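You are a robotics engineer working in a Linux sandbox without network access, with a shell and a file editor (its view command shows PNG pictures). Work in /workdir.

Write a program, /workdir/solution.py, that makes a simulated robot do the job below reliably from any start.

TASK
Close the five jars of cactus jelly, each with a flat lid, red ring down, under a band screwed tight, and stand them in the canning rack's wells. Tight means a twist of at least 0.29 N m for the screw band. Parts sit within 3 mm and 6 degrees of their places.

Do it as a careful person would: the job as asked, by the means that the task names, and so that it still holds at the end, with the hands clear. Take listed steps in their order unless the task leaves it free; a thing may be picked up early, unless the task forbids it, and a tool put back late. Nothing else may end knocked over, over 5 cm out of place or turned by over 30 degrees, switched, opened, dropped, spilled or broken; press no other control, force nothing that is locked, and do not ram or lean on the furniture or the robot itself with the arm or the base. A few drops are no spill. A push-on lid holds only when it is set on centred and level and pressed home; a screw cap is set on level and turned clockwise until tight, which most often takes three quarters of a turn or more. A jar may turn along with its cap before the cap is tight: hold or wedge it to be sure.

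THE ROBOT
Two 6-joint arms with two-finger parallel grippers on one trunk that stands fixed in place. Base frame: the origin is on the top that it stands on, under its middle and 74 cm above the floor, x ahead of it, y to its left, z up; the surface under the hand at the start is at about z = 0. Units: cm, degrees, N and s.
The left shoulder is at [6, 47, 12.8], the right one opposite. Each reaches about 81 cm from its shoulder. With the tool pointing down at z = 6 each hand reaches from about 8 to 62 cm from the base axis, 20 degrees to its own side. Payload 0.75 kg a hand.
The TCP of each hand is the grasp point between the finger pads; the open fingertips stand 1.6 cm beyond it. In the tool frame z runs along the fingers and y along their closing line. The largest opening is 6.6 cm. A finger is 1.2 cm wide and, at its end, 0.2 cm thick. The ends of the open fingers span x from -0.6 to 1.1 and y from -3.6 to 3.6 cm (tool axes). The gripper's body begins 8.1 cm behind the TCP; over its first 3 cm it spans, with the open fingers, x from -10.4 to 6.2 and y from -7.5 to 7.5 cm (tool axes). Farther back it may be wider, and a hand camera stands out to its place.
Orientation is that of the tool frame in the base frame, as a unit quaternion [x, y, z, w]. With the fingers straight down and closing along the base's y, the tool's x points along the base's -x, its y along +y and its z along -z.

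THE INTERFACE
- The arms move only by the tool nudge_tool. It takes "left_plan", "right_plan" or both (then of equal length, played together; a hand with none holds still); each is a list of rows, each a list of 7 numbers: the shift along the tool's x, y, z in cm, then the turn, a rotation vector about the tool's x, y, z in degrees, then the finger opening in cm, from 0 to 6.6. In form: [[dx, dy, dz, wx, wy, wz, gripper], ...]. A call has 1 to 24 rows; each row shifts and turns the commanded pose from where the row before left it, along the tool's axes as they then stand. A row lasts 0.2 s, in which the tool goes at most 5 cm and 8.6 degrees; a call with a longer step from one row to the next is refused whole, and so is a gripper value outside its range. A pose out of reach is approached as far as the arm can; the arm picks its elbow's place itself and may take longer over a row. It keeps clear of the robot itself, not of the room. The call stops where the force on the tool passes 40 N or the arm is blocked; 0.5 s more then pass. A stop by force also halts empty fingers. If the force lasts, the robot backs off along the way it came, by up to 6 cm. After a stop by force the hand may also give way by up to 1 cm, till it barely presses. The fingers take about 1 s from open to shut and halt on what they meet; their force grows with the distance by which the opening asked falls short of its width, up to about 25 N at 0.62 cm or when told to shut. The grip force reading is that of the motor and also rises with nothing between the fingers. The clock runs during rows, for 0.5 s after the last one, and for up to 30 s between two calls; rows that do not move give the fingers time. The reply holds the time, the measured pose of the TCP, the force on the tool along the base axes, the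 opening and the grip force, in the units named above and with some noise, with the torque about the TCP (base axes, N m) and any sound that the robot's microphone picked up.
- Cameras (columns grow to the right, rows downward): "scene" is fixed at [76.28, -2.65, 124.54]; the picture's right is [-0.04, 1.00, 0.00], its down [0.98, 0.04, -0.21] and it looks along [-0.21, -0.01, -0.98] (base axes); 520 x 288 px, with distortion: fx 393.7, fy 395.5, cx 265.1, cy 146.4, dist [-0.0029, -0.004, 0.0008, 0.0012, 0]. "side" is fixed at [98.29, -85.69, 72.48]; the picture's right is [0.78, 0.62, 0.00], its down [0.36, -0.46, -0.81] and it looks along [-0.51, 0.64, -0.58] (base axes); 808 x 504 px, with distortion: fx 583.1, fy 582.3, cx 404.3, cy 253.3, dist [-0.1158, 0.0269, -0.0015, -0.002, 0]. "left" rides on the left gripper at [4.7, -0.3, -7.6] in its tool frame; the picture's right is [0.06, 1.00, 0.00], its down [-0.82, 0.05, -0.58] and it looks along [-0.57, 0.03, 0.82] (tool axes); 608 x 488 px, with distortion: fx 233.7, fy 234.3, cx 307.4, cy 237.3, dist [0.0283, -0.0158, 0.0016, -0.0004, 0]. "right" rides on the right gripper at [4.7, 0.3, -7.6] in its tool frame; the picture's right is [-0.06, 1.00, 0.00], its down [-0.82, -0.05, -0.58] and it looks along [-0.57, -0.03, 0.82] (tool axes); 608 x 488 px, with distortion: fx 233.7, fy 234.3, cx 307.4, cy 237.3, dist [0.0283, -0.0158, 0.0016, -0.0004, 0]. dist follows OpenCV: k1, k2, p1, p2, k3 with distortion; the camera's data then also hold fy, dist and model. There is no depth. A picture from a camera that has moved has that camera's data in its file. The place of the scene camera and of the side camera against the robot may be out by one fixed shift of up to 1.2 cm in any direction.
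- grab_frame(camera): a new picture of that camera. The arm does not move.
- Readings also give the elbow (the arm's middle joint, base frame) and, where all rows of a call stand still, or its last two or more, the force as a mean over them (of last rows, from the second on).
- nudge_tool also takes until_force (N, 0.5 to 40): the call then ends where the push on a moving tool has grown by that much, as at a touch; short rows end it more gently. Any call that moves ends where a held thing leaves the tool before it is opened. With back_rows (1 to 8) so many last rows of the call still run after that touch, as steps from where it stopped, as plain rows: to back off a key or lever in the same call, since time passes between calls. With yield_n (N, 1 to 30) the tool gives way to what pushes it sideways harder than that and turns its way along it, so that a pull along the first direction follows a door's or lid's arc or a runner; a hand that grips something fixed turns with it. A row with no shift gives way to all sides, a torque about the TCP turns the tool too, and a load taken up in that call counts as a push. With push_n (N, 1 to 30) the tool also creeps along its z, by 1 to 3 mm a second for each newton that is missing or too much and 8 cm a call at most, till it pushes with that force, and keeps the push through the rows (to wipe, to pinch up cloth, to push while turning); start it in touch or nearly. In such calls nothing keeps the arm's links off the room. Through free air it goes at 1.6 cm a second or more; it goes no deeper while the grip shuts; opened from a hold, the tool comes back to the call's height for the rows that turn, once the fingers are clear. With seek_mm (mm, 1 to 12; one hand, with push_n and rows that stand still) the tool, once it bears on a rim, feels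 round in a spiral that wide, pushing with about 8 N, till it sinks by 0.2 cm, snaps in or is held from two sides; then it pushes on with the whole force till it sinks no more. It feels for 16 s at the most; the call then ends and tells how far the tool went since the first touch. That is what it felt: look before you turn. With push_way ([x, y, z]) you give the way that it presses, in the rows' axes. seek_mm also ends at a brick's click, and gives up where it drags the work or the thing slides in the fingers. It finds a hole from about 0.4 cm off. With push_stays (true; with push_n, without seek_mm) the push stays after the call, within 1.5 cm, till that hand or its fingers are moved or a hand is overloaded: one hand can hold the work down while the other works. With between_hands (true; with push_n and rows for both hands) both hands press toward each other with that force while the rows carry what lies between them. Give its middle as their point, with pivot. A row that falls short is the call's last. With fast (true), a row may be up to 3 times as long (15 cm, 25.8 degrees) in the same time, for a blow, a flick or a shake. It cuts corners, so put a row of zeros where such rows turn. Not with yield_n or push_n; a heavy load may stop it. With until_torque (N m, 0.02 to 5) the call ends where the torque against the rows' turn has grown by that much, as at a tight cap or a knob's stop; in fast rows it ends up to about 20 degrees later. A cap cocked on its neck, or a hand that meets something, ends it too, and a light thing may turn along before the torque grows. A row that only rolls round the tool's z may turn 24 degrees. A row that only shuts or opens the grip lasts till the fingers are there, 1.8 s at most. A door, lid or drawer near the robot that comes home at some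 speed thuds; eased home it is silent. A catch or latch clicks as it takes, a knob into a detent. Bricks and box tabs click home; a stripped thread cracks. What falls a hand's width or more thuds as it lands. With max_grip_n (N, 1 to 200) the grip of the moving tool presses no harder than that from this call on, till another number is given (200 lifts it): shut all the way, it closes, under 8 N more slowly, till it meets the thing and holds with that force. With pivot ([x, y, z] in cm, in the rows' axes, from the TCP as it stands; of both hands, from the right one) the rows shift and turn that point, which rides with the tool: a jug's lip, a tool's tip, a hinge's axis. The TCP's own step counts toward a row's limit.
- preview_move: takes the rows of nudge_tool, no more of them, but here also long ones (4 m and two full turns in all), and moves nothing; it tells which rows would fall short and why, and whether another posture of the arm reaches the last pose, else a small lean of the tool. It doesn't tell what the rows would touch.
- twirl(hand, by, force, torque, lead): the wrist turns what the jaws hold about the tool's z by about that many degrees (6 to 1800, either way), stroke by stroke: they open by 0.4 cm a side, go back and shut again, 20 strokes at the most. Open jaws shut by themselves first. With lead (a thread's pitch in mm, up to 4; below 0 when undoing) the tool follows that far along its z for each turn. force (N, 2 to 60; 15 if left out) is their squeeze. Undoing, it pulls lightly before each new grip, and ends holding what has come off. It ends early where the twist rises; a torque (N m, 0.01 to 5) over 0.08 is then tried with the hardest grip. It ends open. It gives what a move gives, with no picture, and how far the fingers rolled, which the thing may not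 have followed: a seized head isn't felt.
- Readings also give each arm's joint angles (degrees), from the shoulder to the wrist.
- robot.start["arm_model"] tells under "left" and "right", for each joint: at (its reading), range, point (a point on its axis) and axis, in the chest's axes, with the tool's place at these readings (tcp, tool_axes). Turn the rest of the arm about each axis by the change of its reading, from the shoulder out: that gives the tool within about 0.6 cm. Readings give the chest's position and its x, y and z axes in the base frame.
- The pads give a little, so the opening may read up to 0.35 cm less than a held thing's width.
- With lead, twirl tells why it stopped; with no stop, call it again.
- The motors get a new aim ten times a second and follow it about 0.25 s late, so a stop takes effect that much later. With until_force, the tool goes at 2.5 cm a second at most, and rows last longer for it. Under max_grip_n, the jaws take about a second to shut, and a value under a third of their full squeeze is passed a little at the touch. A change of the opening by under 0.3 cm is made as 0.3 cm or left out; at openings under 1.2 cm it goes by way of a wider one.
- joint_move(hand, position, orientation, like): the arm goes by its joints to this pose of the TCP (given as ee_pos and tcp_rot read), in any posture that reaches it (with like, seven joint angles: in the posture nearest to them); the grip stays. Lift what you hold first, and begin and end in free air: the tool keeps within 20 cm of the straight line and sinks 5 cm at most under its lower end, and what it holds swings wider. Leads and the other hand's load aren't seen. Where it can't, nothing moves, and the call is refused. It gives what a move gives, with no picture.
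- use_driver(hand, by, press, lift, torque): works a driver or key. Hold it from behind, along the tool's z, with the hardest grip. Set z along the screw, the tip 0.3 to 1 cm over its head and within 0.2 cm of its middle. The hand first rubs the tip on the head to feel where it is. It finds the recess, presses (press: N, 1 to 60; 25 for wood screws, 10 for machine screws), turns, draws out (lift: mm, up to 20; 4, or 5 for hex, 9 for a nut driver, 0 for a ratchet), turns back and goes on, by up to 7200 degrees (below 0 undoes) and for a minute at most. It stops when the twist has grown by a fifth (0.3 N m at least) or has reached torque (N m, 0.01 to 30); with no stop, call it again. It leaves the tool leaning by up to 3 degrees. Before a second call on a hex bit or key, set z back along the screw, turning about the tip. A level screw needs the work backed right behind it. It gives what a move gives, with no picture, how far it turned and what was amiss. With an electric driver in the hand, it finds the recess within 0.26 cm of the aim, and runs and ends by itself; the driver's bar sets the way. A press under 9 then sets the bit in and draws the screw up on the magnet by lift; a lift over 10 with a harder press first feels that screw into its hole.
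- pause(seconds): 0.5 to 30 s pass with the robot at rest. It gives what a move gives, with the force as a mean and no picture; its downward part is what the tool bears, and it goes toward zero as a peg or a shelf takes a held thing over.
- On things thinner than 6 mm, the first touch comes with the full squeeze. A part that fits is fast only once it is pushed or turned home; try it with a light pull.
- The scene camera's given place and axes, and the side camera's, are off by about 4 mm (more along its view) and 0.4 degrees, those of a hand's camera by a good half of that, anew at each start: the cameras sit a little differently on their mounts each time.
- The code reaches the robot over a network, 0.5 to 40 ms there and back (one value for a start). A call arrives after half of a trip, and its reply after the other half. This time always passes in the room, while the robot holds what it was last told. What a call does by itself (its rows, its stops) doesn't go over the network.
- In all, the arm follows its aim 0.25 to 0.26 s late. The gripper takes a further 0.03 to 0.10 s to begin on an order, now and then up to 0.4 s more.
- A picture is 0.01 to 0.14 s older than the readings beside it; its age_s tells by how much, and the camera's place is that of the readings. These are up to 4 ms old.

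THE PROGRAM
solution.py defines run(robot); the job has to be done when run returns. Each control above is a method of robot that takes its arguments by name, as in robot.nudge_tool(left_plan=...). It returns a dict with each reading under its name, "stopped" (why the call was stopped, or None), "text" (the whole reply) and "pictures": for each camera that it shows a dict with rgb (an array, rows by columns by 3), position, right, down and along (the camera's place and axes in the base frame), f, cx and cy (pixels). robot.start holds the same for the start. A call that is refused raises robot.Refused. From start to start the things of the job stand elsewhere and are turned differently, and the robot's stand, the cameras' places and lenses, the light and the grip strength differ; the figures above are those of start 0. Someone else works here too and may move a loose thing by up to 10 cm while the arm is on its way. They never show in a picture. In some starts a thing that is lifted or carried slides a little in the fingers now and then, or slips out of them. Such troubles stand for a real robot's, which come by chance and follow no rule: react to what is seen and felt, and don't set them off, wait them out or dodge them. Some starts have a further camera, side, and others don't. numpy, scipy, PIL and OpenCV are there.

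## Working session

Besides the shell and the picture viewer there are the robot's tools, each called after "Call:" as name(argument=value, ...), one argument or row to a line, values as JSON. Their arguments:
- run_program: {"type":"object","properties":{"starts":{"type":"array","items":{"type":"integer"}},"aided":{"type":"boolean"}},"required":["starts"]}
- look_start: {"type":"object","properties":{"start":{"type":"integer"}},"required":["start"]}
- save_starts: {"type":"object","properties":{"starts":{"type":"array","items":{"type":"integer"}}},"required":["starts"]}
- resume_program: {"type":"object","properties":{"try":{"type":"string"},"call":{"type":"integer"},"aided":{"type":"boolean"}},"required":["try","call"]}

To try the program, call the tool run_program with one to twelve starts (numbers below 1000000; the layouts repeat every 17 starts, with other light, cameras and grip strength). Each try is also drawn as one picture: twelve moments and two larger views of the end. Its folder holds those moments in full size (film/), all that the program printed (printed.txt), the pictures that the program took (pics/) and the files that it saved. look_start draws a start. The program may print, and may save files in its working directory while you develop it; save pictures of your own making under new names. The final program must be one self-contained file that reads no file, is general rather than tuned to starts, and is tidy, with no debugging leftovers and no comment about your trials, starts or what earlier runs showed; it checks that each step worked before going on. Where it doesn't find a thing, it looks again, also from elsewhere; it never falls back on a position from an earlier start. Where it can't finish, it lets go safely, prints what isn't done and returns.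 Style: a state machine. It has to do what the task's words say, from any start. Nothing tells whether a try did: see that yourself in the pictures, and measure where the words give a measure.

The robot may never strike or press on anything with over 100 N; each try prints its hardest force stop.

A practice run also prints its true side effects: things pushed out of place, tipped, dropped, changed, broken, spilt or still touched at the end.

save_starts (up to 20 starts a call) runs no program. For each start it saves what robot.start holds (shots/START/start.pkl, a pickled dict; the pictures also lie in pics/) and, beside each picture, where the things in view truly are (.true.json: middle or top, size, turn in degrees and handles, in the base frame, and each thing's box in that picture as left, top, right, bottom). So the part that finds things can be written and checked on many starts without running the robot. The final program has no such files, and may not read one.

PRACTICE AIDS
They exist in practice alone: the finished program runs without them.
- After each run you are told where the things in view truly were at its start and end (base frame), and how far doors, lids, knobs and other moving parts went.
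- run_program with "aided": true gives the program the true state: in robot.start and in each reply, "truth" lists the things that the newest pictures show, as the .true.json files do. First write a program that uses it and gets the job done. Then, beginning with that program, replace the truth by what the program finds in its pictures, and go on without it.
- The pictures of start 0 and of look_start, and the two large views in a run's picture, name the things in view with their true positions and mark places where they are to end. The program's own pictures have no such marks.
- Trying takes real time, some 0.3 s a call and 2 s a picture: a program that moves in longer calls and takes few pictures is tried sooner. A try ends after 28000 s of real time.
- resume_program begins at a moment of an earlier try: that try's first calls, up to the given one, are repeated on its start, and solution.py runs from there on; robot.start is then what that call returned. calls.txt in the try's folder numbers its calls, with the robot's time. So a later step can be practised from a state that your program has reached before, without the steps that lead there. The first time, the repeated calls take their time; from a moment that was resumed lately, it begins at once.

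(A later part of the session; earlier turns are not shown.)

View /workdir/runs/134_start282/film.png

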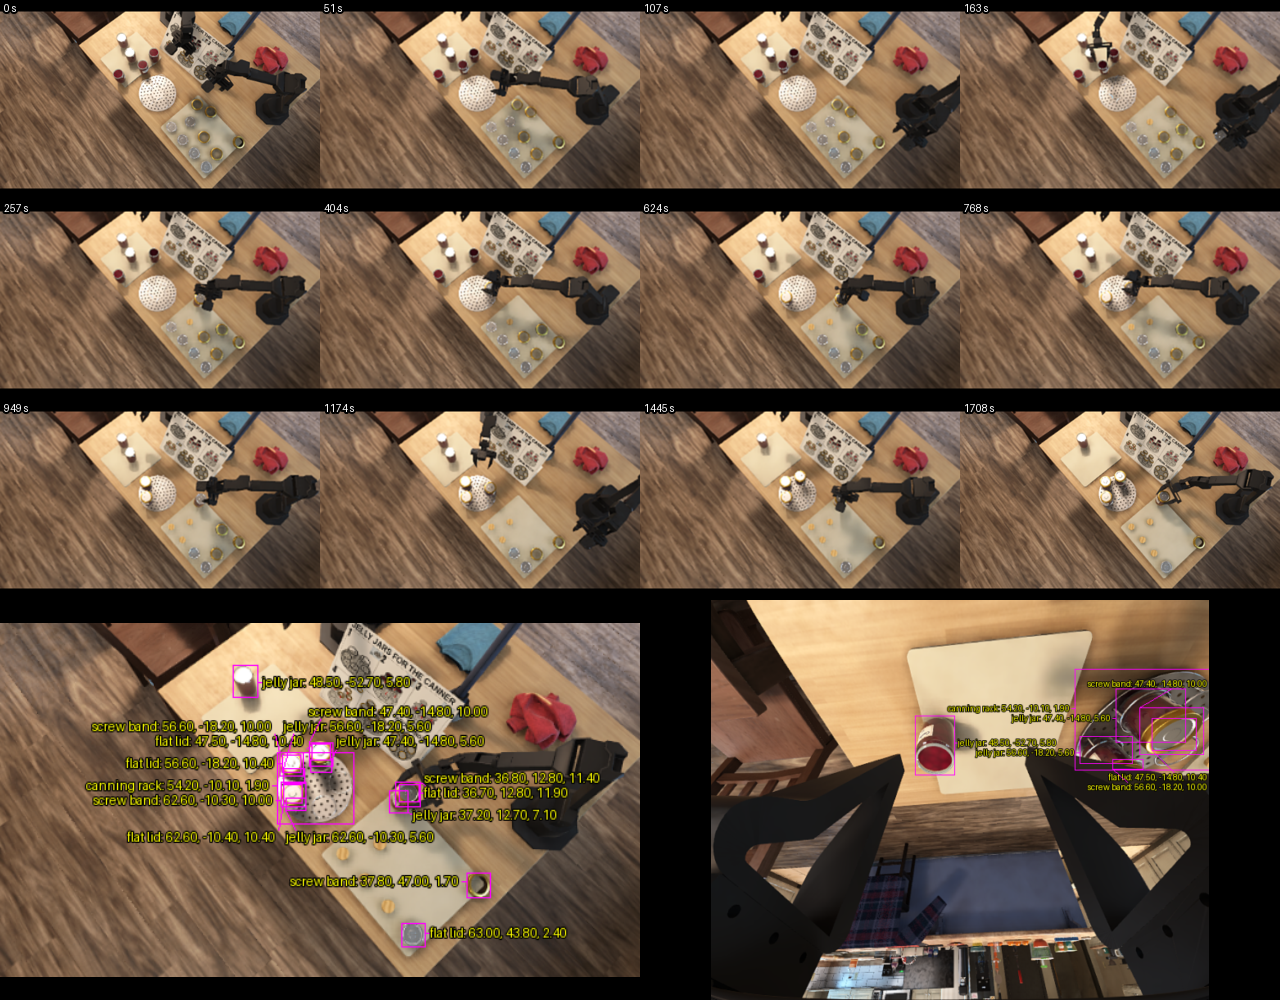

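View /workdir/runs/134_start286/film.png

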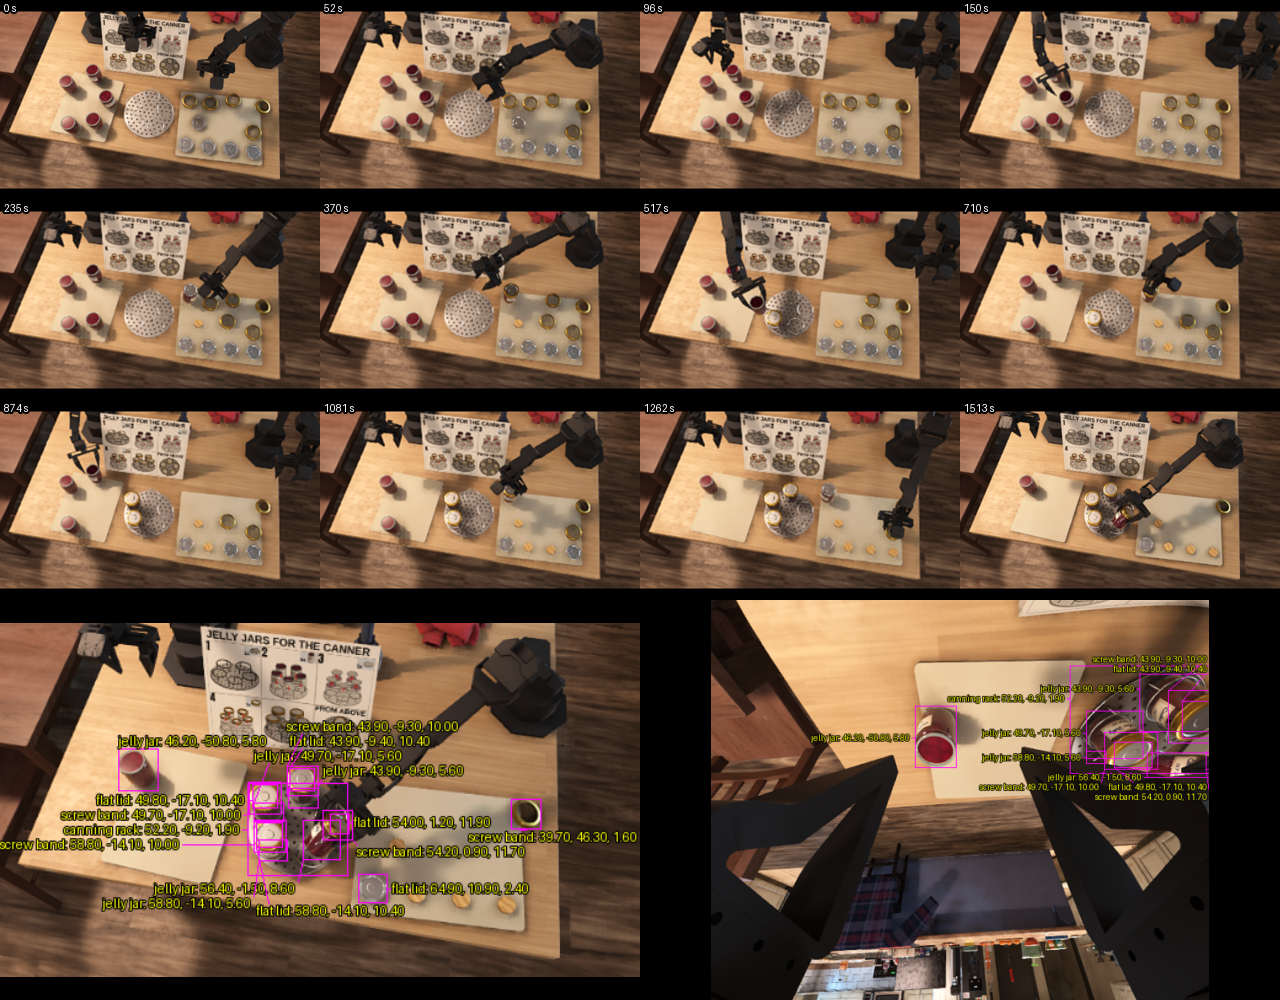

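```bash
cd /workdir; sed -n 1,700p src/f_job.py
```

```text
# ---------------------------------------------------------------- the job

JAR_HEIGHT, CLOSED_HEIGHT = BULK["jar"][1], BULK["closed jar"][1]
LID_RISE = 0.19  # a seated lid's top above the rim
BAND_RISE = 1.3  # a band's top above the rim, when it is well round the lid and not yet on the thread
JAR_WEIGHT, LID_SQUEEZE, SWIVEL_SQUEEZE = 4.0, 9.0, 7.0  # N
KINDS = ("jar", "lid", "band")  # in the order in which they are put together
TIGHT, MOST_STROKES = 0.29, 12  # N m, and tries to reach it
MOST_TROUBLES, MOST_SETBACKS = 40, 8  # in all, and without any progress between them
# How far from its top a jar is gripped: standing open, standing closed, lying by the neck, lying by the body.
NECK_GRIP, BAND_GRIP, MOUTH_GRIP, BODY_GRIP = 0.75, 1.7, 1.7, 5.4
ROLL_BY, CLIMB_BY, SHOVE_BY, MOST_PUSHES = 2.5, 5.6, 5.5, 16  # a fallen jar that has no room round it
DRAW_BY = 3.6  # a rack that is out of reach
RAISED_SLANT = 42.0  # between the fingers and a jar that they have raised by its neck
ROOT_PITCHES, YAWS = (32.0, 44.0, 54.0, 62.0, 70.0, 75.0), (0, 10, -10, 20, -20, 30, -30)
# Views for calibration: ahead, aside, distance, pitch, roll and yaw.
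VIEWS = [(-6, -6, 28, 0, 0, 0), (-4, 6, 26, 0, 60, 0), (0, 0, 24, 5, 130, 0), (0, -3, 24, 10, 60, 0), (8, 0, 26, 30, 0, 0),
         (0, -3, 24, 15, -60, 0), (-2, 2, 24, 5, -130, 0), (-3, -2, 22, 22, -55, 35), (-2, -3, 22, 28, 0, -30)]
# Where missing parts are looked for, from the middle of the mat or the board: ahead, and outward.
SEARCH = [(-3, 0), (-22, 14), (-24, -3), (-6, 20), (10, 20), (8, -9), (8, 9), (-12, -9), (0, -22), (-12, -24)]


class Grip:
    """Where a point of the tool goes, counted from the top of a part, and how the tool is turned.

    Its stops are the places that it passes there: how far ahead, and how far up."""

    def __init__(self, point, offset, r, stops=((0.0, 0.0), (0.0, 3.0)), up=UP):
        self.point, self.offset, self.r = point, offset, r
        self.ahead = unit(cross(r[:, 1], up))
        self.stops = [offset + ahead * self.ahead + rise * up for ahead, rise in stops]


def lid_grips(yaw, normal, height):
    """A lid is wider than the fingertips open, so they come down beyond its middle and draw back round it."""
    for off, pitch in itertools.product((0, 20, -20, 40, -40), (40, 32, 46, 22)):
        tilt = swing(UP, normal)
        r = tilt @ attitude(yaw + off, pitch)
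        depth = np.clip(height - 3.3 * abs(r[2, 1]) + 0.05, 0.3, 1.25)
        beyond_middle = max((depth - 0.1) * np.tan((pitch + 11.3) * RADIAN) + 0.15, 0.8 + 0.55 * (depth - 0.3))
        yield Grip(HEEL, tilt @ (beyond_middle * heading(yaw + off) - depth * UP), r, ((0.0, 0.0), (1.7, 0.0), (1.7, 3.0)))


def band_grips(yaw, normal):
    """A band is pinched by its wall."""
    for off, pitch, side in itertools.product((0, 25, -25, 50, -50), (15, 3, 27), (1, -1)):
        r = swing(UP, normal) @ attitude(yaw + off, pitch)
        yield Grip(PAD, -side * 3.25 * r[:, 1] - (0.55 - 0.5 * np.sin(pitch * RADIAN)) * normal, r)


def neck_grips(yaw, pitch):
    return [Grip(WAIST, -NECK_GRIP * UP, attitude(yaw + off, pitch), ((0.0, 0.0), (0.0, 3.2))) for off in YAWS]


def mouth_grips(jar):
    """The fingers come down before the mouth of a fallen jar, as low as they can, slide onto the neck and raise it round the foot.

    A jar that is propped up can also be reached from the side, or along its axis."""
    ways = list(itertools.product((0, 3, -3, 7, -7, 13, -13, 19, -19), (8, 0, 16)))
    if jar.lean < 78:
        ways += itertools.product(sorted(range(-165, 181, 15), key=abs), (0, -13, -26, 12))
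    for bank, slant in dict.fromkeys((bank, max(jar.lean + pitch, RAISED_SLANT)) for bank, pitch in ways):
        own = turn(jar.normal, bank) @ swing(UP, jar.normal)
        r, side = own @ attitude(bearing(jar.normal), slant), -own @ heading(bearing(jar.normal))
        if abs(bank) > 20 and jar.centre[2] + ((PALM - WAIST) @ r[2]).min() < WELL_HEIGHT:
            continue
        before, low = 2.1 + max(jar.normal @ r @ (WAIST - PAD), 0.0), min(3.3 * abs(r[2, 1]) - 0.7, 0.0) * (slant > 60)
        stops = ((before, 4.2), (before, 1.9), (before, low), (0.0, low), (0.0, 0.0))
        grip = Grip(WAIST, -np.interp(slant, (60, 85), (NECK_GRIP, MOUTH_GRIP)) * jar.normal, r, stops, side if jar.normal[2] else UP)
        edge = (0.6 - JAR_HEIGHT) * jar.normal - 3.39 * side
        arc = [edge + turn(r[:, 1], (RAISED_SLANT - slant) * k / 3) @ (grip.offset - edge) for k in (1, 2, 3)]
        grip.stops += [*arc, arc[-1] + 3.5 * UP]
        yield grip


def body_grips(floor, jar):
    """The fingers come down behind the foot of a lying jar and slide along its body, as low as the floor lets them.

    Their leading edges lean over the jar, and so roll it into the middle."""
    for behind, bank, pitch in itertools.product((1.1, 0.2), (0, 4, -4, 8, -8, 13, -13), (-8, -2, 5)):
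        r, up = (turn(jar.normal, bank) @ v for v in (attitude(bearing(jar.normal), pitch), UP))
        tips = (box((TIP_FRONT - 0.3, TIP_BACK + 0.3), (-3.8, 3.8), (TIP_Z, TIP_Z), 8) - BLADE) @ r.T
        start = BODY_GRIP - BULK[jar.kind][1] - behind - (tips @ jar.normal).max()
        lows = [max(floor(tip) + 0.3 - tip[2] for tip in jar.centre + (along - BODY_GRIP) * jar.normal + tips) / up[2]
                for along in np.linspace(start, 0, 6)]
        slide = [(share * start, max(lows)) for share in (1.0, 0.55, 0.0)]
        if max(lows) < 0.75 and lows[-1] < 0.45:
            yield Grip(BLADE, -BODY_GRIP * jar.normal, r, ((start, 7.0), (start, lows[0]), *slide, (0.0, lows[-1])), up)


class Push:
    """A fallen jar is rolled from the side, turned by a push near one end, or shoved along its axis.

    It climbs a step, after a free run, only if the fingertips rise along with its surface."""

    def __init__(self, jar, way, along=0.0, step=0.0, free=0.0):
        self.jar, self.way, self.along, self.step, self.free = jar, way, along, step, free
        self.across = abs(way @ jar.normal) < 0.1
        self.length = free + CLIMB_BY if step else ROLL_BY if self.across else SHOVE_BY

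    def outcome(self, floor):
        """Where the jar is likely to lie afterwards, if nothing stops it. floor gives the height under a point."""
        jar, (radius, height) = self.jar, BULK[self.jar.kind]
        middle = jar.middle + (0.5 if self.along else 1.0) * self.length * self.way
        axis = unit(heading(bearing(jar.normal)) + 0.09 * self.along * self.way)
        return Part(jar.kind, at_height(middle, min(floor(middle) + radius, jar.middle[2] + self.step)) + height / 2 * axis, axis)

    def course(self):
        """The point of the jar's axis that the push aims at, and the fingertips' stops: how far past the touch, and how far up."""
        start = self.jar.middle + self.along * self.jar.normal + (0.5 if self.along or self.step else 1.2) * UP
        end, rise = self.length + 0.8 + self.step, self.step and self.step + 1.6
        stops = (-1.6, 4.5), (-1.6, 0.0), (self.free + 0.3, 0.0), (end, rise), (end - 2.0, 4.5 + rise)
        return start if self.across else at_height(start, WELL_HEIGHT + 1.0), stops

    def grips(self, yaw):
        """The shut fingertips come down beside the jar, push, and go up again."""
        (start, stops), extent = self.course(), 0.1 + ((self.jar.middle - self.jar.outline()) @ self.way).max()
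        for off, pitch in itertools.product((0, 45, -45, 90, -90), (8, 25, 40)):
            grip = Grip(PAD, start - self.jar.centre, attitude(yaw + off, pitch))
            grip.stops = [grip.offset + (ahead - extent) * self.way + up * UP for ahead, up in stops]
            yield grip


def pushes_on(floor, jar):
    """The ways to push a fallen jar, which is never by an open mouth."""
    axis = heading(bearing(jar.normal))
    for side in (cross(UP, axis), cross(axis, UP)):
        yield from (Push(jar, side, along) for along in (0.0, 3.7, -3.7))
        steps = {free: floor(jar.middle + (free + 2.4) * side) - floor(jar.middle) for free in np.arange(0.0, 6.1, 0.5)}
        yield from [Push(jar, side, step=step, free=free) for free, step in steps.items() if step > 0][:1]
    yield from [Push(jar, axis)] + [Push(jar, -axis)] * (jar.kind != "lying jar")


def root_grips(yaw, pitch, up=UP, stops=((0.0, 0.0), (0.0, 4.6))):
    """A closed jar is wider than the fingertips open, so they come down beyond it and their roots take its band."""
    return [Grip(ROOT, -BAND_GRIP * up, swing(UP, up) @ attitude(yaw + off, pitch), stops, up) for off in YAWS]


def ring_hooks(way, yaw):
    """The shut fingertips dip into a ring of the rack and draw it this way."""
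    for pitch, off in itertools.product((20, 32, 44), (0, 30, -30)):
        grip = Grip(PAD - 1.4 * UP, 0 * UP, attitude(yaw + off, pitch))
        grip.stops = [ahead * way + up * UP for ahead, up in ((1, 5), (1, 0), (DRAW_BY + 3.8, 0), (DRAW_BY + 2, 0), (DRAW_BY + 2, 5))]
        yield grip


def crowding(gap):
    """The cost of having no more room than this."""
    return np.exp(-1.5 * np.maximum(gap, -5.0))


def cost(moves):
    return sum(move[0] for move in moves)


def twist_of(readings):
    """The twist that a band has taken, by the greatest of these readings."""
    return sum(sorted(readings)[-4:]) / 4


def levelled(r, held):
    """The tool's axes, turned so that what it holds is level."""
    return swing(r @ held.normal, UP) @ r


def seen_well(part, quality=0.4):
    return part.quality > quality and part.shown > 0.3


class Work(Part):
    """The jar that is being closed: the kind of part that is uppermost on it, and how far its band has been turned."""
    lost = False  # DEV

    def __init__(self, centre):
        super().__init__("jar", centre)
        self.top, self.strokes, self.twists = "jar", 0, []
        self.tight = self.lost = self.wedged = False

    @property
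    def closed(self):
        return Part("closed jar", self.centre + (CLOSED_HEIGHT - JAR_HEIGHT) * self.normal, self.normal)


class Job:
    """The states of the job. Each does one step, checks it, and gives the state that comes next."""

    def __init__(self, robot):
        self.link, self.room = Link(robot), Room()
        self.arms = self.left, self.right = [Arm(self.link, hand, self.room) for hand in ("left", "right")]
        self.room.fit(Shot(robot.start["pictures"]["scene"]), [arm.shoulder for arm in self.arms])
        self.busy = self.left  # the arm that worked last
        self.station = None  # the spot of the mat where the jars are closed
        self.work = None
        self.stowed = {}  # the closed jars, by their wells
        self.tried = []  # the ways to the rack that have been begun with the jar in work
        self.pushed_from = []  # how a fallen jar lay before each push
        self.feel = Feel()
        self.troubles = self.setbacks = self.slack_bands = 0

    def run(self, state):
        while state:
            checkpoint(self, state)  # DEV
            try:
                state = state()
            except (Trouble, ArithmeticError, ValueError, cv2.error) as trouble:
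                if not isinstance(trouble, Trouble): import traceback; print(traceback.format_exc())  # DEV
                state = self.recover(trouble)

    @property
    def change(self):
        """A step that has failed is tried again from another side."""
        return (0, 0, 12, -12, 22, -22)[self.setbacks % 6]

    # ------------------------------------------------------------ looking

    def make_way_for(self, arm):
        """One arm works at a time; the other waits on its own side."""
        (self.left if arm is self.right else self.right).park()
        self.busy = arm
        return arm

    def scene(self):
        return Shot(self.link.call("grab_frame", camera="scene")["pictures"]["scene"])

    def open_scene(self):
        """The scene with both arms out of the way."""
        for arm in (self.busy, *self.arms):
            arm.park()
        shot = self.scene()
        shot.origin, shot.axes = self.room.scene_pose
        return shot

    def domain(self, arm):
        """The fixture that an arm takes its parts from, and their kinds."""
        return (self.room.mat, ("lid", "band")) if arm is self.left else (self.room.board, ("jar",))

    def loose(self, kind):
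        return [part for part in self.room.of_kind(kind) if part is not self.work]

    def missing(self, kind):
        """How many parts of a kind must be lying loose without being known."""
        used = self.work is not None and KINDS.index(kind) <= KINDS.index(self.work.top)
        held = kind != "jar" and self.left.held is not None and self.left.held.kind == kind
        lying = len(self.loose("lying jar")) if kind == "jar" else 0
        return WELLS - len(self.stowed) - used - held - lying - len(self.loose(kind))

    def notice(self, shot, kinds):
        """Takes note of the loose parts that a picture shows near by. One too many is one that has been moved."""
        self.room.hide_card(shot)
        taken = [jar for jar in (self.work, *self.stowed.values()) if jar]
        found = [part for part in parts_in(shot, kinds, USUAL_TOP[kinds[0]] - 0.5) if part.shown > 0.55
                 and size(part.centre - shot.origin) < 40 and all(apart(part.centre, jar.centre) > 6 for jar in taken)
                 and (part.kind != "jar" or abs(part.foot[2] - self.room.support(part.centre)) < 1.8)]
        new = [part for part in found if all(apart(part.centre, known.centre) > 3.5 for known in self.loose(part.kind))]
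        for part in found:
            self.room.learn(part)
        for part in new:
            tell(self, "new", part)  # DEV
            unseen = [known for known in self.loose(part.kind) if known not in found and apart(known.centre, part.centre) < 12]
            if unseen and self.missing(part.kind) < 0:
                self.room.forget(min(unseen, key=lambda known: apart(known.centre, part.centre)))
        if "jar" in kinds and self.missing("jar") > 0:
            for jar in self.lying_in(shot, "lying jar", taken):
                tell(self, "new", jar)  # DEV
                self.room.learn(jar)

    def lose(self, jar):
        """A jar that has to be found again becomes the jar in work."""
        self.room.forget(jar)
        self.work = self.work or Work(jar.middle)
        self.place_work(jar.middle, lost=True)

    def lying_in(self, shot, kind, taken):
        shot = shot.copy()
        for jar in (*taken, *self.loose("jar")):
            shot.hide_ahead(jar.outline(), 3)
        return lying_jars_in(shot, kind, self.room.floor)

    def search(self, arm):
        """Looks over an arm's side of the top, from place after place, till all its parts are known."""
        fixture, kinds = self.domain(arm)
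        for ahead, outward in SEARCH:
            if max(map(self.missing, kinds)) > 0:
                place = fixture.world([ahead, outward * np.sign(arm.shoulder[1]), USUAL_TOP[kinds[0]] - 1])
                if shot := self.make_way_for(arm).try_view(place, 22, 10 if ahead > -20 else -4, yaw=self.change):
< truncated lines 288-439 >
...      places = {well: self.gaps_round(self.jar_in(well)) for well in free}
        places["station"] = self.gaps_round(Part("closed jar", self.station + CLOSED_HEIGHT * UP))
        places["here"] = self.gaps_round(closed_jar) if closed_jar else places["station"]

        @cache
        def move(source, well, filled):
            standing = [0, *(1 + k for k in (*self.stowed, *filled)), *waiting[len(filled):]]
            costs = {way: 0.15 + 0.3 * (way[1] / 70) ** 6 + 0.6 * (source == "here") * self.tried.count((well, *way))
                     + sum(crowding(places[end][way][:, standing].min(1).max()) for end in (source, well)) for way in places[well]}
            way = min(costs, key=costs.get)
            return 0.0 if source == "here" and well == stands_in else costs[way], well, *way

        def filling(well, filled):
            source = "station" if filled else "here"
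            vias = free - filled - {well, None if filled else stands_in}
            ways = [[move(source, well, filled)]] + [[move(source, via, filled), move(via, well, filled)] for via in vias]
            return min(ways, key=cost)

        plan = min(([step for n, well in enumerate(order) for step in filling(well, frozenset(order[:n]))]
                    for order in itertools.permutations(free)), key=cost)
        log("plan", [("%.2f" % c, w, a.hand[0], int(p)) for c, w, a, p in plan])  # DEV
        return plan

    def room_to_deliver(self, arm, spot, pitch):
        jar = Part("jar", spot + JAR_HEIGHT * UP)
        return max(self.room_for(arm, jar, grip, self.room.parts) for grip in neck_grips(arm.facing(spot), pitch)[:5])

    def station_cost(self, spot):
        if self.left.posture(PAD, spot + 17 * UP, attitude(self.left.facing(spot))) is None:
            return np.inf
        lids = sorted(apart(lid.centre, spot) for lid in self.loose("lid")) + [np.inf] * 2
        gaps = [2 * (lids[0] - 6.5), lids[1] - 10.5, max(self.room_to_deliver(self.right, spot, pitch) for pitch in (45, 50, 55))]
        return crowding(np.array(gaps)).sum() + 0.1 * len(self.bands_near(spot))

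    def best_station(self):
        """The jars are closed near the corner of the mat that both hands reach; the mat keeps them from turning."""
        corner = np.array([3.8, 3.8, 0.0]) - np.array([*MAT_SIZE, 0.0]) / 2
        return min((self.room.mat.world(corner + [x, y, MAT_TOP]) for x in (0, 1.5, 3.5, 6) for y in (0, 2)), key=self.station_cost)

    def bands_near(self, spot):
        return [band for band in self.loose("band") if apart(band.centre, spot) < 8.5]

    def free_spot(self, arm):
        """The spot of an arm's mat or board with the most room round it."""
        fixture, extent, room, reach = (self.room.mat, MAT_SIZE, 11.0, 42) if arm is self.left else (self.room.board, BOARD_SIZE, 18.0, 48)
        spots = fixture.world(box(*np.outer(np.array(extent) / 2 - 4.6, [-1, 1]), (MAT_TOP, MAT_TOP)))
        others = [self.station, self.station + 2 * EY, self.room.rack.origin, *(part.middle for part in self.room.parts)]
        return max(spots, key=lambda spot: min(room, *(apart(spot, at) for at in others)) - 0.03 * abs(apart(spot, arm.shoulder) - reach))

    def carrying_attitude(self, arm, place):
        """The tool's axes for setting down what it holds, from the side that has room; a jar may lean a little for reach."""
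        held, options = arm.held, []
        level = levelled(arm.pose[1], held)
        yaw, top = arm.facing(place) - bearing(cross(level[:, 1], UP)), Part(held.kind, place + BULK[held.kind][1] * UP)
        for lean, off in itertools.product((0, 3, 6) if arm.load else (0,), (*YAWS, 40, -40)):
            grip = Grip(held.centre, 0 * UP, turn(UP, yaw + off) @ turn(level[:, 1], -lean) @ level)
            with arm.unladen():
                options.append((min(self.room_for(arm, top, grip, [self.work]), 0.75 * BERTH) - 0.2 * lean, grip.r))
        return max(options, key=lambda option: option[0])[1]

    # ------------------------------------------------------------ getting ready

    def survey(self):
        for arm in (self.right, self.left):
            arm.park()
        self.room.fit(self.scene(), [arm.shoulder for arm in self.arms])
        yaws = [self.calibrate(arm) for arm in self.arms]
        if apart(self.room.rack_in(self.scene()).origin, self.room.rack.origin) > 1.0:
            raise Trouble("the rack has been moved")
        self.room.rack = Spot(*self.room.rack.origin[:2], yaws[-1])
        log("rack", self.room.rack.origin, yaws)  # DEV
        for arm in (self.right, self.left):
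            self.search(arm)
        return self.choose_station

    def choose_station(self):
        self.station = self.best_station()
        log("station", self.station, len(self.room.parts))  # DEV
        return self.draw_rack if max(move[0] for move in self.plan()) > 1.0 else self.next_step

    def draw_rack(self):
        """Where a well is beyond the easy reach of both hands, the empty rack is drawn a little nearer."""
        room, rack = self.room, self.room.rack

        def drawn(ring):
            return Spot(*(rack.origin + DRAW_BY * unit(at_height(ring - rack.origin, 0)))[:2], rack.yaw)

        def cost_after(ring):
            room.rack = drawn(ring)
            blocked = max(room.mat.inside(room.rack.origin, MAT_SIZE), room.board.inside(room.rack.origin, BOARD_SIZE)) > -RACK_RADIUS
            moves, room.rack = [(np.inf,)] if blocked else self.plan(), rack
            return cost(moves)

        ring = Part("well", min(wells_of(rack), key=cost_after))
        goal = drawn(ring.centre)
        hooks = [(arm, grip) for arm in self.arms for grip in ring_hooks(unit(goal.origin - rack.origin), arm.facing(ring.centre))]
        arm, grip = max(hooks, key=lambda hook: min(self.room_for(hook[0], ring, hook[1], [rack]), BERTH))
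        self.make_way_for(arm).fingers(0.0)
        above, *sweep = ring.centre + grip.stops
        arm.travel(grip.point, above, grip.r, exact=0.2)
        for at, step in zip(sweep, (0.6, 0.25, 0.5, 0.8)):
            arm.put(grip.point, at, step=step)
            log("draw", arm.pose[0] + arm.pose[1] @ grip.point - at, arm.read("contact_force"))  # DEV
        arm.open()
        room.rack = find_rack(arm.view(at_height(goal.origin, WELL_HEIGHT), 26, 25), goal, 4.0)
        log("drawn", room.rack.origin - rack.origin, room.rack.yaw - rack.yaw, room.rack.origin)  # DEV
        if apart(room.rack.origin, goal.origin) > DRAW_BY / 2:
            raise Trouble("the rack has not come along")
        return self.next_step

    def next_step(self):
        """Goes on with the jar in work, or else makes room for the next one and fetches it."""
        if self.work:
            return self.find_work if self.work.lost else self.inspect_closed_jar if self.work.tight else self.inspect_station
        if len(self.stowed) == WELLS:
            return self.finish
        for jar in sorted(self.loose("lying jar"), key=lambda jar: -jar.middle[1]):
            if not self.loose("jar") or jar.middle[1] > self.room.rack.origin[1] - RACK_RADIUS - 7:
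                return partial(self.stand_up, jar)
        if not self.loose("jar"):
            return self.look_for_jars
        if self.left.held and self.left.held.kind == "band":
            return self.put_aside
        for band in self.bands_near(self.station):
            if not self.left.held:
                return partial(self.take_band, band, self.put_aside)
        crowded = any(apart(lid.centre, self.station) < 14 for lid in self.loose("lid"))
        return self.take_lid if crowded and not self.left.held else self.take_jar

    def set_down(self, arm, spot):
        """Stands what an arm holds on a spot and takes the hand away. Gives the part as it then stands."""
        def top(r):
            return spot - UP * ((np.vstack([arm.held.outline(), FINGER]) - arm.held.centre) @ r[2]).min()

        kind, r = arm.held.kind, self.carrying_attitude(arm, spot)
        arm.travel(arm.held.centre, top(r) + 3 * UP, r)
        if kind != "closed jar" and self.measure_hold(arm, arm.look()):
            r = self.carrying_attitude(arm, spot)
        arm.put(arm.held.centre, top(r) + 0.6 * UP, r, step=0.8, exact=0.2)
        arm.put(arm.held.centre, top(r) + (0.1 - 0.09 * arm.load) * UP, step=0.25, learn=False)
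        self.leave(arm, spot)
        return Part(kind, spot + BULK[kind][1] * UP)

    def leave(self, arm, spot=None):
        """Lets go of what has been set down, and takes the fingers off it the way they came."""
        held, load, ahead = arm.held, arm.load, unit(cross(arm.aim[1][:, 1], UP))
        if load:
            arm.load = 0.0
            arm.shift(0.1 * UP, learn=False)
        arm.let_go(2.0 if held.kind == "band" else OPEN)
        if held.kind == "closed jar":
            arm.shift(0.2 * ahead + 0.2 * UP, step=0.3, exact=0.2)
        if held.kind == "lid":
            arm.shift(-min(0.4, arm.pose[0][2] + arm.pose[1][2] @ HEEL - self.room.floor(arm.pose[0])) * UP, step=0.3, learn=False)
        arm.shift(1.5 * (ahead if held.kind == "lid" else UP), step=0.5, learn=False)
        arm.shift((3.8 if held.kind == "closed jar" else 3.2) * UP, step=0.9)
        self.check_release(arm, held, load, spot)

    def check_release(self, arm, held, load, spot):
        """Shutting the fingers a little shows whether they have come away empty."""
        if held.kind != "band" and arm.fingers(5.6, force=LID_SQUEEZE) > 5.9:
            arm.held, arm.load = held, load
            if load:
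                arm.fingers(5.0)
            raise Trouble(f"the {held.kind} has stayed in the fingers")
        if load:
            self.place_work(spot)
            arm.open()

    def put_aside(self):
        self.room.learn(self.set_down(self.make_way_for(self.left), self.free_spot(self.left)))
        return self.next_step

    # ------------------------------------------------------------ the open jar

    def look_for_jars(self):
        self.search(self.right)
        if not self.loose("jar") and not self.loose("lying jar"):
            self.lose(Part("jar", self.room.board.origin))
        return self.next_step

    def arms_by_distance(self, place):
        return sorted(self.arms, key=lambda arm: apart(arm.shoulder, place))

    def places_to_look(self):
        """Where the jar in work was last, where the scene camera sees jelly that no known jar holds, and the whole top."""
        last = at_height(self.work.centre, 4)
        yield self.arms_by_distance(last)[0], last
        shot = self.open_scene()
        self.room.hide_card(shot)
        for jar in (*self.stowed.values(), *self.loose("jar"), *self.loose("lying jar")):
            shot.hide(jar.outline(), 1)
        for patch in sorted(jelly_patches(shot, 80), key=partial(apart, last))[:3]:
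            yield self.arms_by_distance(patch)[0], patch
        places = sorted([last, *box((22, 62), (-54, 54), (4, 4), 20)], key=partial(apart, last))
        for arm in self.arms_by_distance(last):
            yield from ((arm, place) for place in places if 25 < apart(place, arm.shoulder) < 64)

    def find_work(self):
        """The jar in work has fallen or has been moved."""
        jar, kind = self.work, "lying closed jar" if self.work.strokes else "lying jar"
        self.room.forget(*self.loose("lying closed jar"))
        for arm, place in self.places_to_look():
            if not (shot := self.make_way_for(arm).try_view(place, 25, 8, yaw=self.change)):
                continue
            top = self.top_in(shot, np.inf)
            log("look", arm.hand, place, top and (top.kind, top.centre, top.lean, top.quality, top.shown))  # DEV
            if top and (top.kind != "jar" or top.lean < 7):
                jar.top = top.kind
                self.place_work(top.centre)
                return self.next_step
            taken = [*self.stowed.values(), *self.loose("lying jar")]
            for fallen in [Part(kind, top.centre, top.normal)] if top else self.lying_in(shot, kind, taken):
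                tell(self, "found", fallen)  # DEV
                self.room.forget(jar)
                self.work = jar if jar.strokes else None
                self.room.learn(fallen)
                return partial(self.stand_up, fallen) if self.work else self.next_step
        raise Trouble("the jar in work is not found")

    def examine_lying(self, shot, jar, reach):
        found = locate_lying(shot, jar, self.room.floor(jar.middle), reach)
        tell(self, "lying", found)  # DEV
        turned = Part(jar.kind, found.foot, -found.normal)
        if not seen_well(found, 0.33) or reach > 1 and jar.normal[2] < 0.3 and mouth_shows(shot, found) < mouth_shows(shot, turned):
            self.lose(jar)
            raise Trouble("the fallen jar is not where it was")
        self.room.forget(jar)
        return self.room.learn(found)

    def stand_up(self, jar):
        """A hand takes a fallen jar by its neck if that is bare and has room round it, or else by its body."""
        arms = self.arms_by_distance(jar.middle)
        if arms[0].held:
            return self.put_aside
        self.make_way_for(arms[0]).open()
        jar = self.examine_lying(arms[0].view(jar.middle - 3 * heading(arms[0].facing(jar.middle)), 22, 3, yaw=self.change), jar, 2.0)
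        for arm, (grips, state) in itertools.product(arms, self.ways_to_take(jar)):
            with arm.unladen(OPEN):
                has_room = any(self.room_for(arm, jar, grip) > 0 for grip in grips(jar))
            if has_room:
                return self.put_aside if arm.held else partial(state, arm, jar)
        return partial(self.push_clear, jar)

    def ways_to_take(self, jar):
        """The kinds of grip that suit a fallen jar, each with the state that uses it."""
        by_neck, by_body = (mouth_grips, self.raise_by_neck), (partial(body_grips, self.room.floor), self.take_by_body)
        return [by_neck] * (jar.kind == "lying jar") + [by_body] * (jar.lean > 80)

    def gain_by(self, push):
        """What a push is worth: the room round the jar afterwards and in the grips on it, unless that is a poor place for it."""
        jar, in_grips = push.outcome(self.room.floor), [-3.0]
        for arm, (grips, _) in itertools.product(self.arms, self.ways_to_take(jar)):
            with arm.unladen(OPEN):
                in_grips += [self.room_for(arm, jar, grip, [push.jar]) for grip in list(grips(jar))[::2]]
        sunk = max(0.3, *(self.room.floor(point) - point[2] for point in jar.outline()))
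        around = self.room.distance(jar.outline(), [push.jar])
        repeats = sum(max(apart(jar.centre, before.centre), apart(jar.foot, before.foot)) < 1.7 for before in self.pushed_from)
        stretch = max(min(apart(jar.middle, arm.shoulder) for arm in self.arms) - 60, 0)
        return min(around, 0.3) + 0.05 * min(around, 5.0) + 0.6 * min(max(in_grips), 1.5) - 2 * sunk - repeats - 0.08 * stretch

    def push_clear(self, jar):
```

```bash
cd /workdir; sed -n 286,442p src/f_job.py
```

```text
                place = fixture.world([ahead, outward * np.sign(arm.shoulder[1]), USUAL_TOP[kinds[0]] - 1])
                if shot := self.make_way_for(arm).try_view(place, 22, 10 if ahead > -20 else -4, yaw=self.change):
                    self.notice(shot, kinds)

    def calibrate(self, arm):
        """Learns the errors of an arm's readings, and where its parts are. Gives the rack's turn."""
        room, (fixture, kinds) = self.room, self.domain(arm)
        axes = turn(UP, arm.facing(fixture.origin))
        middle = at_height(arm.shoulder, USUAL_TOP[kinds[0]]) + min(apart(arm.shoulder, fixture.origin), 45) * axes[:, 0]
        shots = [arm.view(middle + axes @ [ahead, aside, 0], *pose, study_fingers=True) for ahead, aside, *pose in VIEWS]
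        for shot in shots:
            room.hide_card(shot)
        adjust(arm, shots, kinds)
        rack = room.rack
        for distance, pitch in ((24, 25), (20, 46)):
            shot = arm.view(at_height(rack.origin, WELL_HEIGHT), distance, pitch)
            rack = find_rack(shot, rack, 4.0)
            for k, well in wells_in(shot, rack).items():
                arm.note(shot, ("well", k), wells_of(rack)[k] - rack.origin + room.rack.origin, well)
        places = arm.model.calibrate()
        wells = {key[1]: at for key, at in places.items() if key[0] == "well"}
        if len(wells) < 3:
            raise Trouble("the rack's wells are not seen")
        log("calibrated", arm.hand, len(arm.model.sightings), arm.model.error, arm.model.fitness, len(wells), rack.yaw)  # DEV
        arm.park()
        for key, at in places.items():
            if key[0] in kinds:
                room.learn(Part(key[0], at))
        return rack_through(wells, np.ones(len(wells)), rack).yaw

    def examine(self, shot, part, reach=2.5):
        """Finds a part again in a picture from close by. Where it is gone, notes what is seen instead."""
        found = locate_tilted(shot, locate(shot, part.kind, part.centre, part.normal, reach, 0.6 * reach, 8.0))
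        self.room.forget(part)
        tell(self, "examine", found)  # DEV
        if seen_well(found) and abs(found.centre[2] - part.centre[2]) < 1.8:
            if reach < 2 or kind_by_colour(shot, found.centre, found.normal) in (part.kind, None):
                return self.room.learn(found)
        self.notice(shot, ("jar",) if part.kind == "jar" else ("lid", "band"))
        raise Trouble(f"the {part.kind} is not where it was")

    def measure_hold(self, arm, shot):
        """Finds how a part sits in the fingers, where it may have slid or swivelled, and masks it in the picture."""
        (p, r), held, fits = shot.tool, arm.held, []
        guess = held.moved(p, r)
        searches = [partial(locate_held, shot, held, 0.6, 6), partial(locate_held, shot, held, 1.5, 36)]
        if held.kind in ("lid", "band"):
            searches.insert(0, lambda: locate(shot, held.kind, guess.centre, guess.normal, 1.2, 0.8, 10.0).moved(-r.T @ p, r.T))
        for search in searches:
            found = search()
            log("hold", found.kind, "q %.2f %.2f" % (found.quality, found.shown), "moved", r @ (found.centre - held.centre), "%.1f" % angle_between(found.normal, held.normal), "w", arm.width, arm.read("finger_force"), "ahead/up", ((r @ (found.centre - HEEL)) @ np.array([cross(r[:, 1], UP), UP]).T), arm.touches(found))  # DEV
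            unmoved = size(found.centre - held.centre) < 0.35 and angle_between(found.normal, held.normal) < 4
            fits += [found] if seen_well(found, 0.45 if arm.load else 0.22 if unmoved else 0.34) and arm.touches(found) else []
            if fits and fits[-1].quality > 0.45:
                break
        if fits:
            arm.held = max(fits, key=lambda fit: fit.quality - 0.07 * size(fit.centre - held.centre)
                           - 0.002 * angle_between(fit.normal, held.normal))
            tell(self, "hold", arm.held.moved(p, r))  # DEV
            shot.hide(arm.held.moved(p, r).outline(), 4)
        return bool(fits)

    def check_hold(self, arm):
        shot = arm.look()
        if not (arm.gripping and (self.measure_hold(arm, shot) or arm.load)):
            raise Trouble(f"the {arm.held.kind} does not sit in the fingers as it should")
        return shot

    def top_in(self, shot, reach):
        """The top of the jar in work, if a picture shows it standing within this reach of its last place."""
        jar, others = self.work, [*self.stowed.values(), *self.loose("jar")]
        self.room.hide_card(shot)
        kinds, heights = ("band",) if jar.tight else KINDS, (11.0, 13.6) if jar.lost else (jar.centre[2] + 0.4,)
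        for height in heights:
            tops = [top for top in parts_in(shot, kinds, height) if apart(top.centre, jar.centre) < reach
                    and -0.7 < top.centre[2] - self.room.support(top.centre) - JAR_HEIGHT < 2.9
                    and (not jar.lost or top.quality > 0.52 and top.shown > 0.6)
                    and all(apart(top.centre, other.centre) > 5 for other in others)]
            if tops:
                return min(tops, key=lambda top: apart(top.centre, jar.centre))

    def top_of_work(self, arm):
        """The part that is uppermost on the jar in work, and the picture that shows it."""
        jar = self.work
        for distance, pitch in ((15, 20), (26, 15)):
            shot = arm.view(jar.centre, distance, pitch, yaw=self.change)
            if top := self.top_in(shot, 12):
                log("work shows", top.kind, "off %.2f rise %.2f lean %.1f" % (apart(top.centre, jar.centre), top.centre[2] - jar.centre[2], top.lean))  # DEV
                tell(self, "top", top)  # DEV
                return top, shot
        jar.lost = True
        raise Trouble("the jar in work is not seen")

    def place_work(self, at, lost=False):
        """Takes note of where the jar in work stands. An open one that is off the mat is to be fetched anew."""
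        jar = self.work
        jar.centre, jar.normal, jar.lost = at_height(at, (self.room.floor if lost else self.room.support)(at) + JAR_HEIGHT), UP, lost
        self.room.forget(jar)
        self.room.parts.append(jar)
        if jar.top == "jar" and not lost and self.room.mat.inside(at, MAT_SIZE) < 2.5:
            self.work = None

    # ------------------------------------------------------------ planning

    def room_for(self, arm, part, grip, spare=()):
        """How much room an arm has in a grip, and on the last bit of the way to it."""
        least = np.inf
        for stop in grip.stops:
            if (q := arm.posture(grip.point, part.centre + stop, grip.r)) is None:
                return -np.inf
            least = min(least, arm.room_at(q, (part, *spare)), arm.ease(q))
        return least

    def best_grip(self, arm, parts, grips, spare=(), enough=0.75 * BERTH):
        """The first of these parts and its grips that has enough room, or else the one with the most."""
        tried = []
        for part in parts:
            for grip in grips(part):
                tried.append((self.room_for(arm, part, grip, spare), part, grip))
                if tried[-1][0] > enough:
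                    return part, grip
        gap, part, grip = max(tried, key=lambda option: option[0], default=(-1, None, None))
        log("  ! little room", arm.hand, "%.2f" % gap)  # DEV
        if gap < -min(0.1 * self.setbacks, 0.4):
            raise Trouble(f"the {arm.hand} hand has no room to take the next part" if tried else "a part is missing")
        return part, grip

    def jar_in(self, well):
        return Part("closed jar", at_height(wells_of(self.room.rack)[well], RACK_FLOOR + CLOSED_HEIGHT))

    def waiting_jars(self):
        """The open jars in the order in which they are taken: those that crowd the rack go first."""
        return sorted(self.loose("jar"), key=lambda jar: apart(jar.centre, self.room.rack.origin))

    def gaps_round(self, jar):
        """By arm and pitch, the room in each grip on a closed jar: to the card, each well's jar and each waiting jar."""
        others, tables = [*map(self.jar_in, range(WELLS)), *self.waiting_jars()], {}
        for arm, pitch in itertools.product((self.left, self.right), ROOT_PITCHES):
            table = [np.full(1 + len(others), -np.inf)]
            for grip in root_grips(arm.facing(jar.centre), pitch):
                postures = [arm.posture(grip.point, jar.centre + stop, grip.r) for stop in grip.stops]
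                if all(q is not None for q in postures):
                    points = np.vstack([arm.bulk(q) for q in postures])
                    gaps = [self.room.card_distance(points) - 0.5, *(other.distance(points).min() + 0.3 for other in others)]
                    table.append(np.minimum(gaps, min(map(arm.ease, postures))))
            tables[arm, pitch] = np.array(table)
        return tables

    def plan(self, closed_jar=None, stands_in=None):
        """The least crowded way to fill the rack, as moves: the cost, the well, the arm and its pitch.

        A jar that neither arm can take all the way is handed over in a well that both reach."""
        free, waiting = set(range(WELLS)) - set(self.stowed), 1 + WELLS + np.arange(len(self.waiting_jars()))
        places = {well: self.gaps_round(self.jar_in(well)) for well in free}
        places["station"] = self.gaps_round(Part("closed jar", self.station + CLOSED_HEIGHT * UP))
        places["here"] = self.gaps_round(closed_jar) if closed_jar else places["station"]
```

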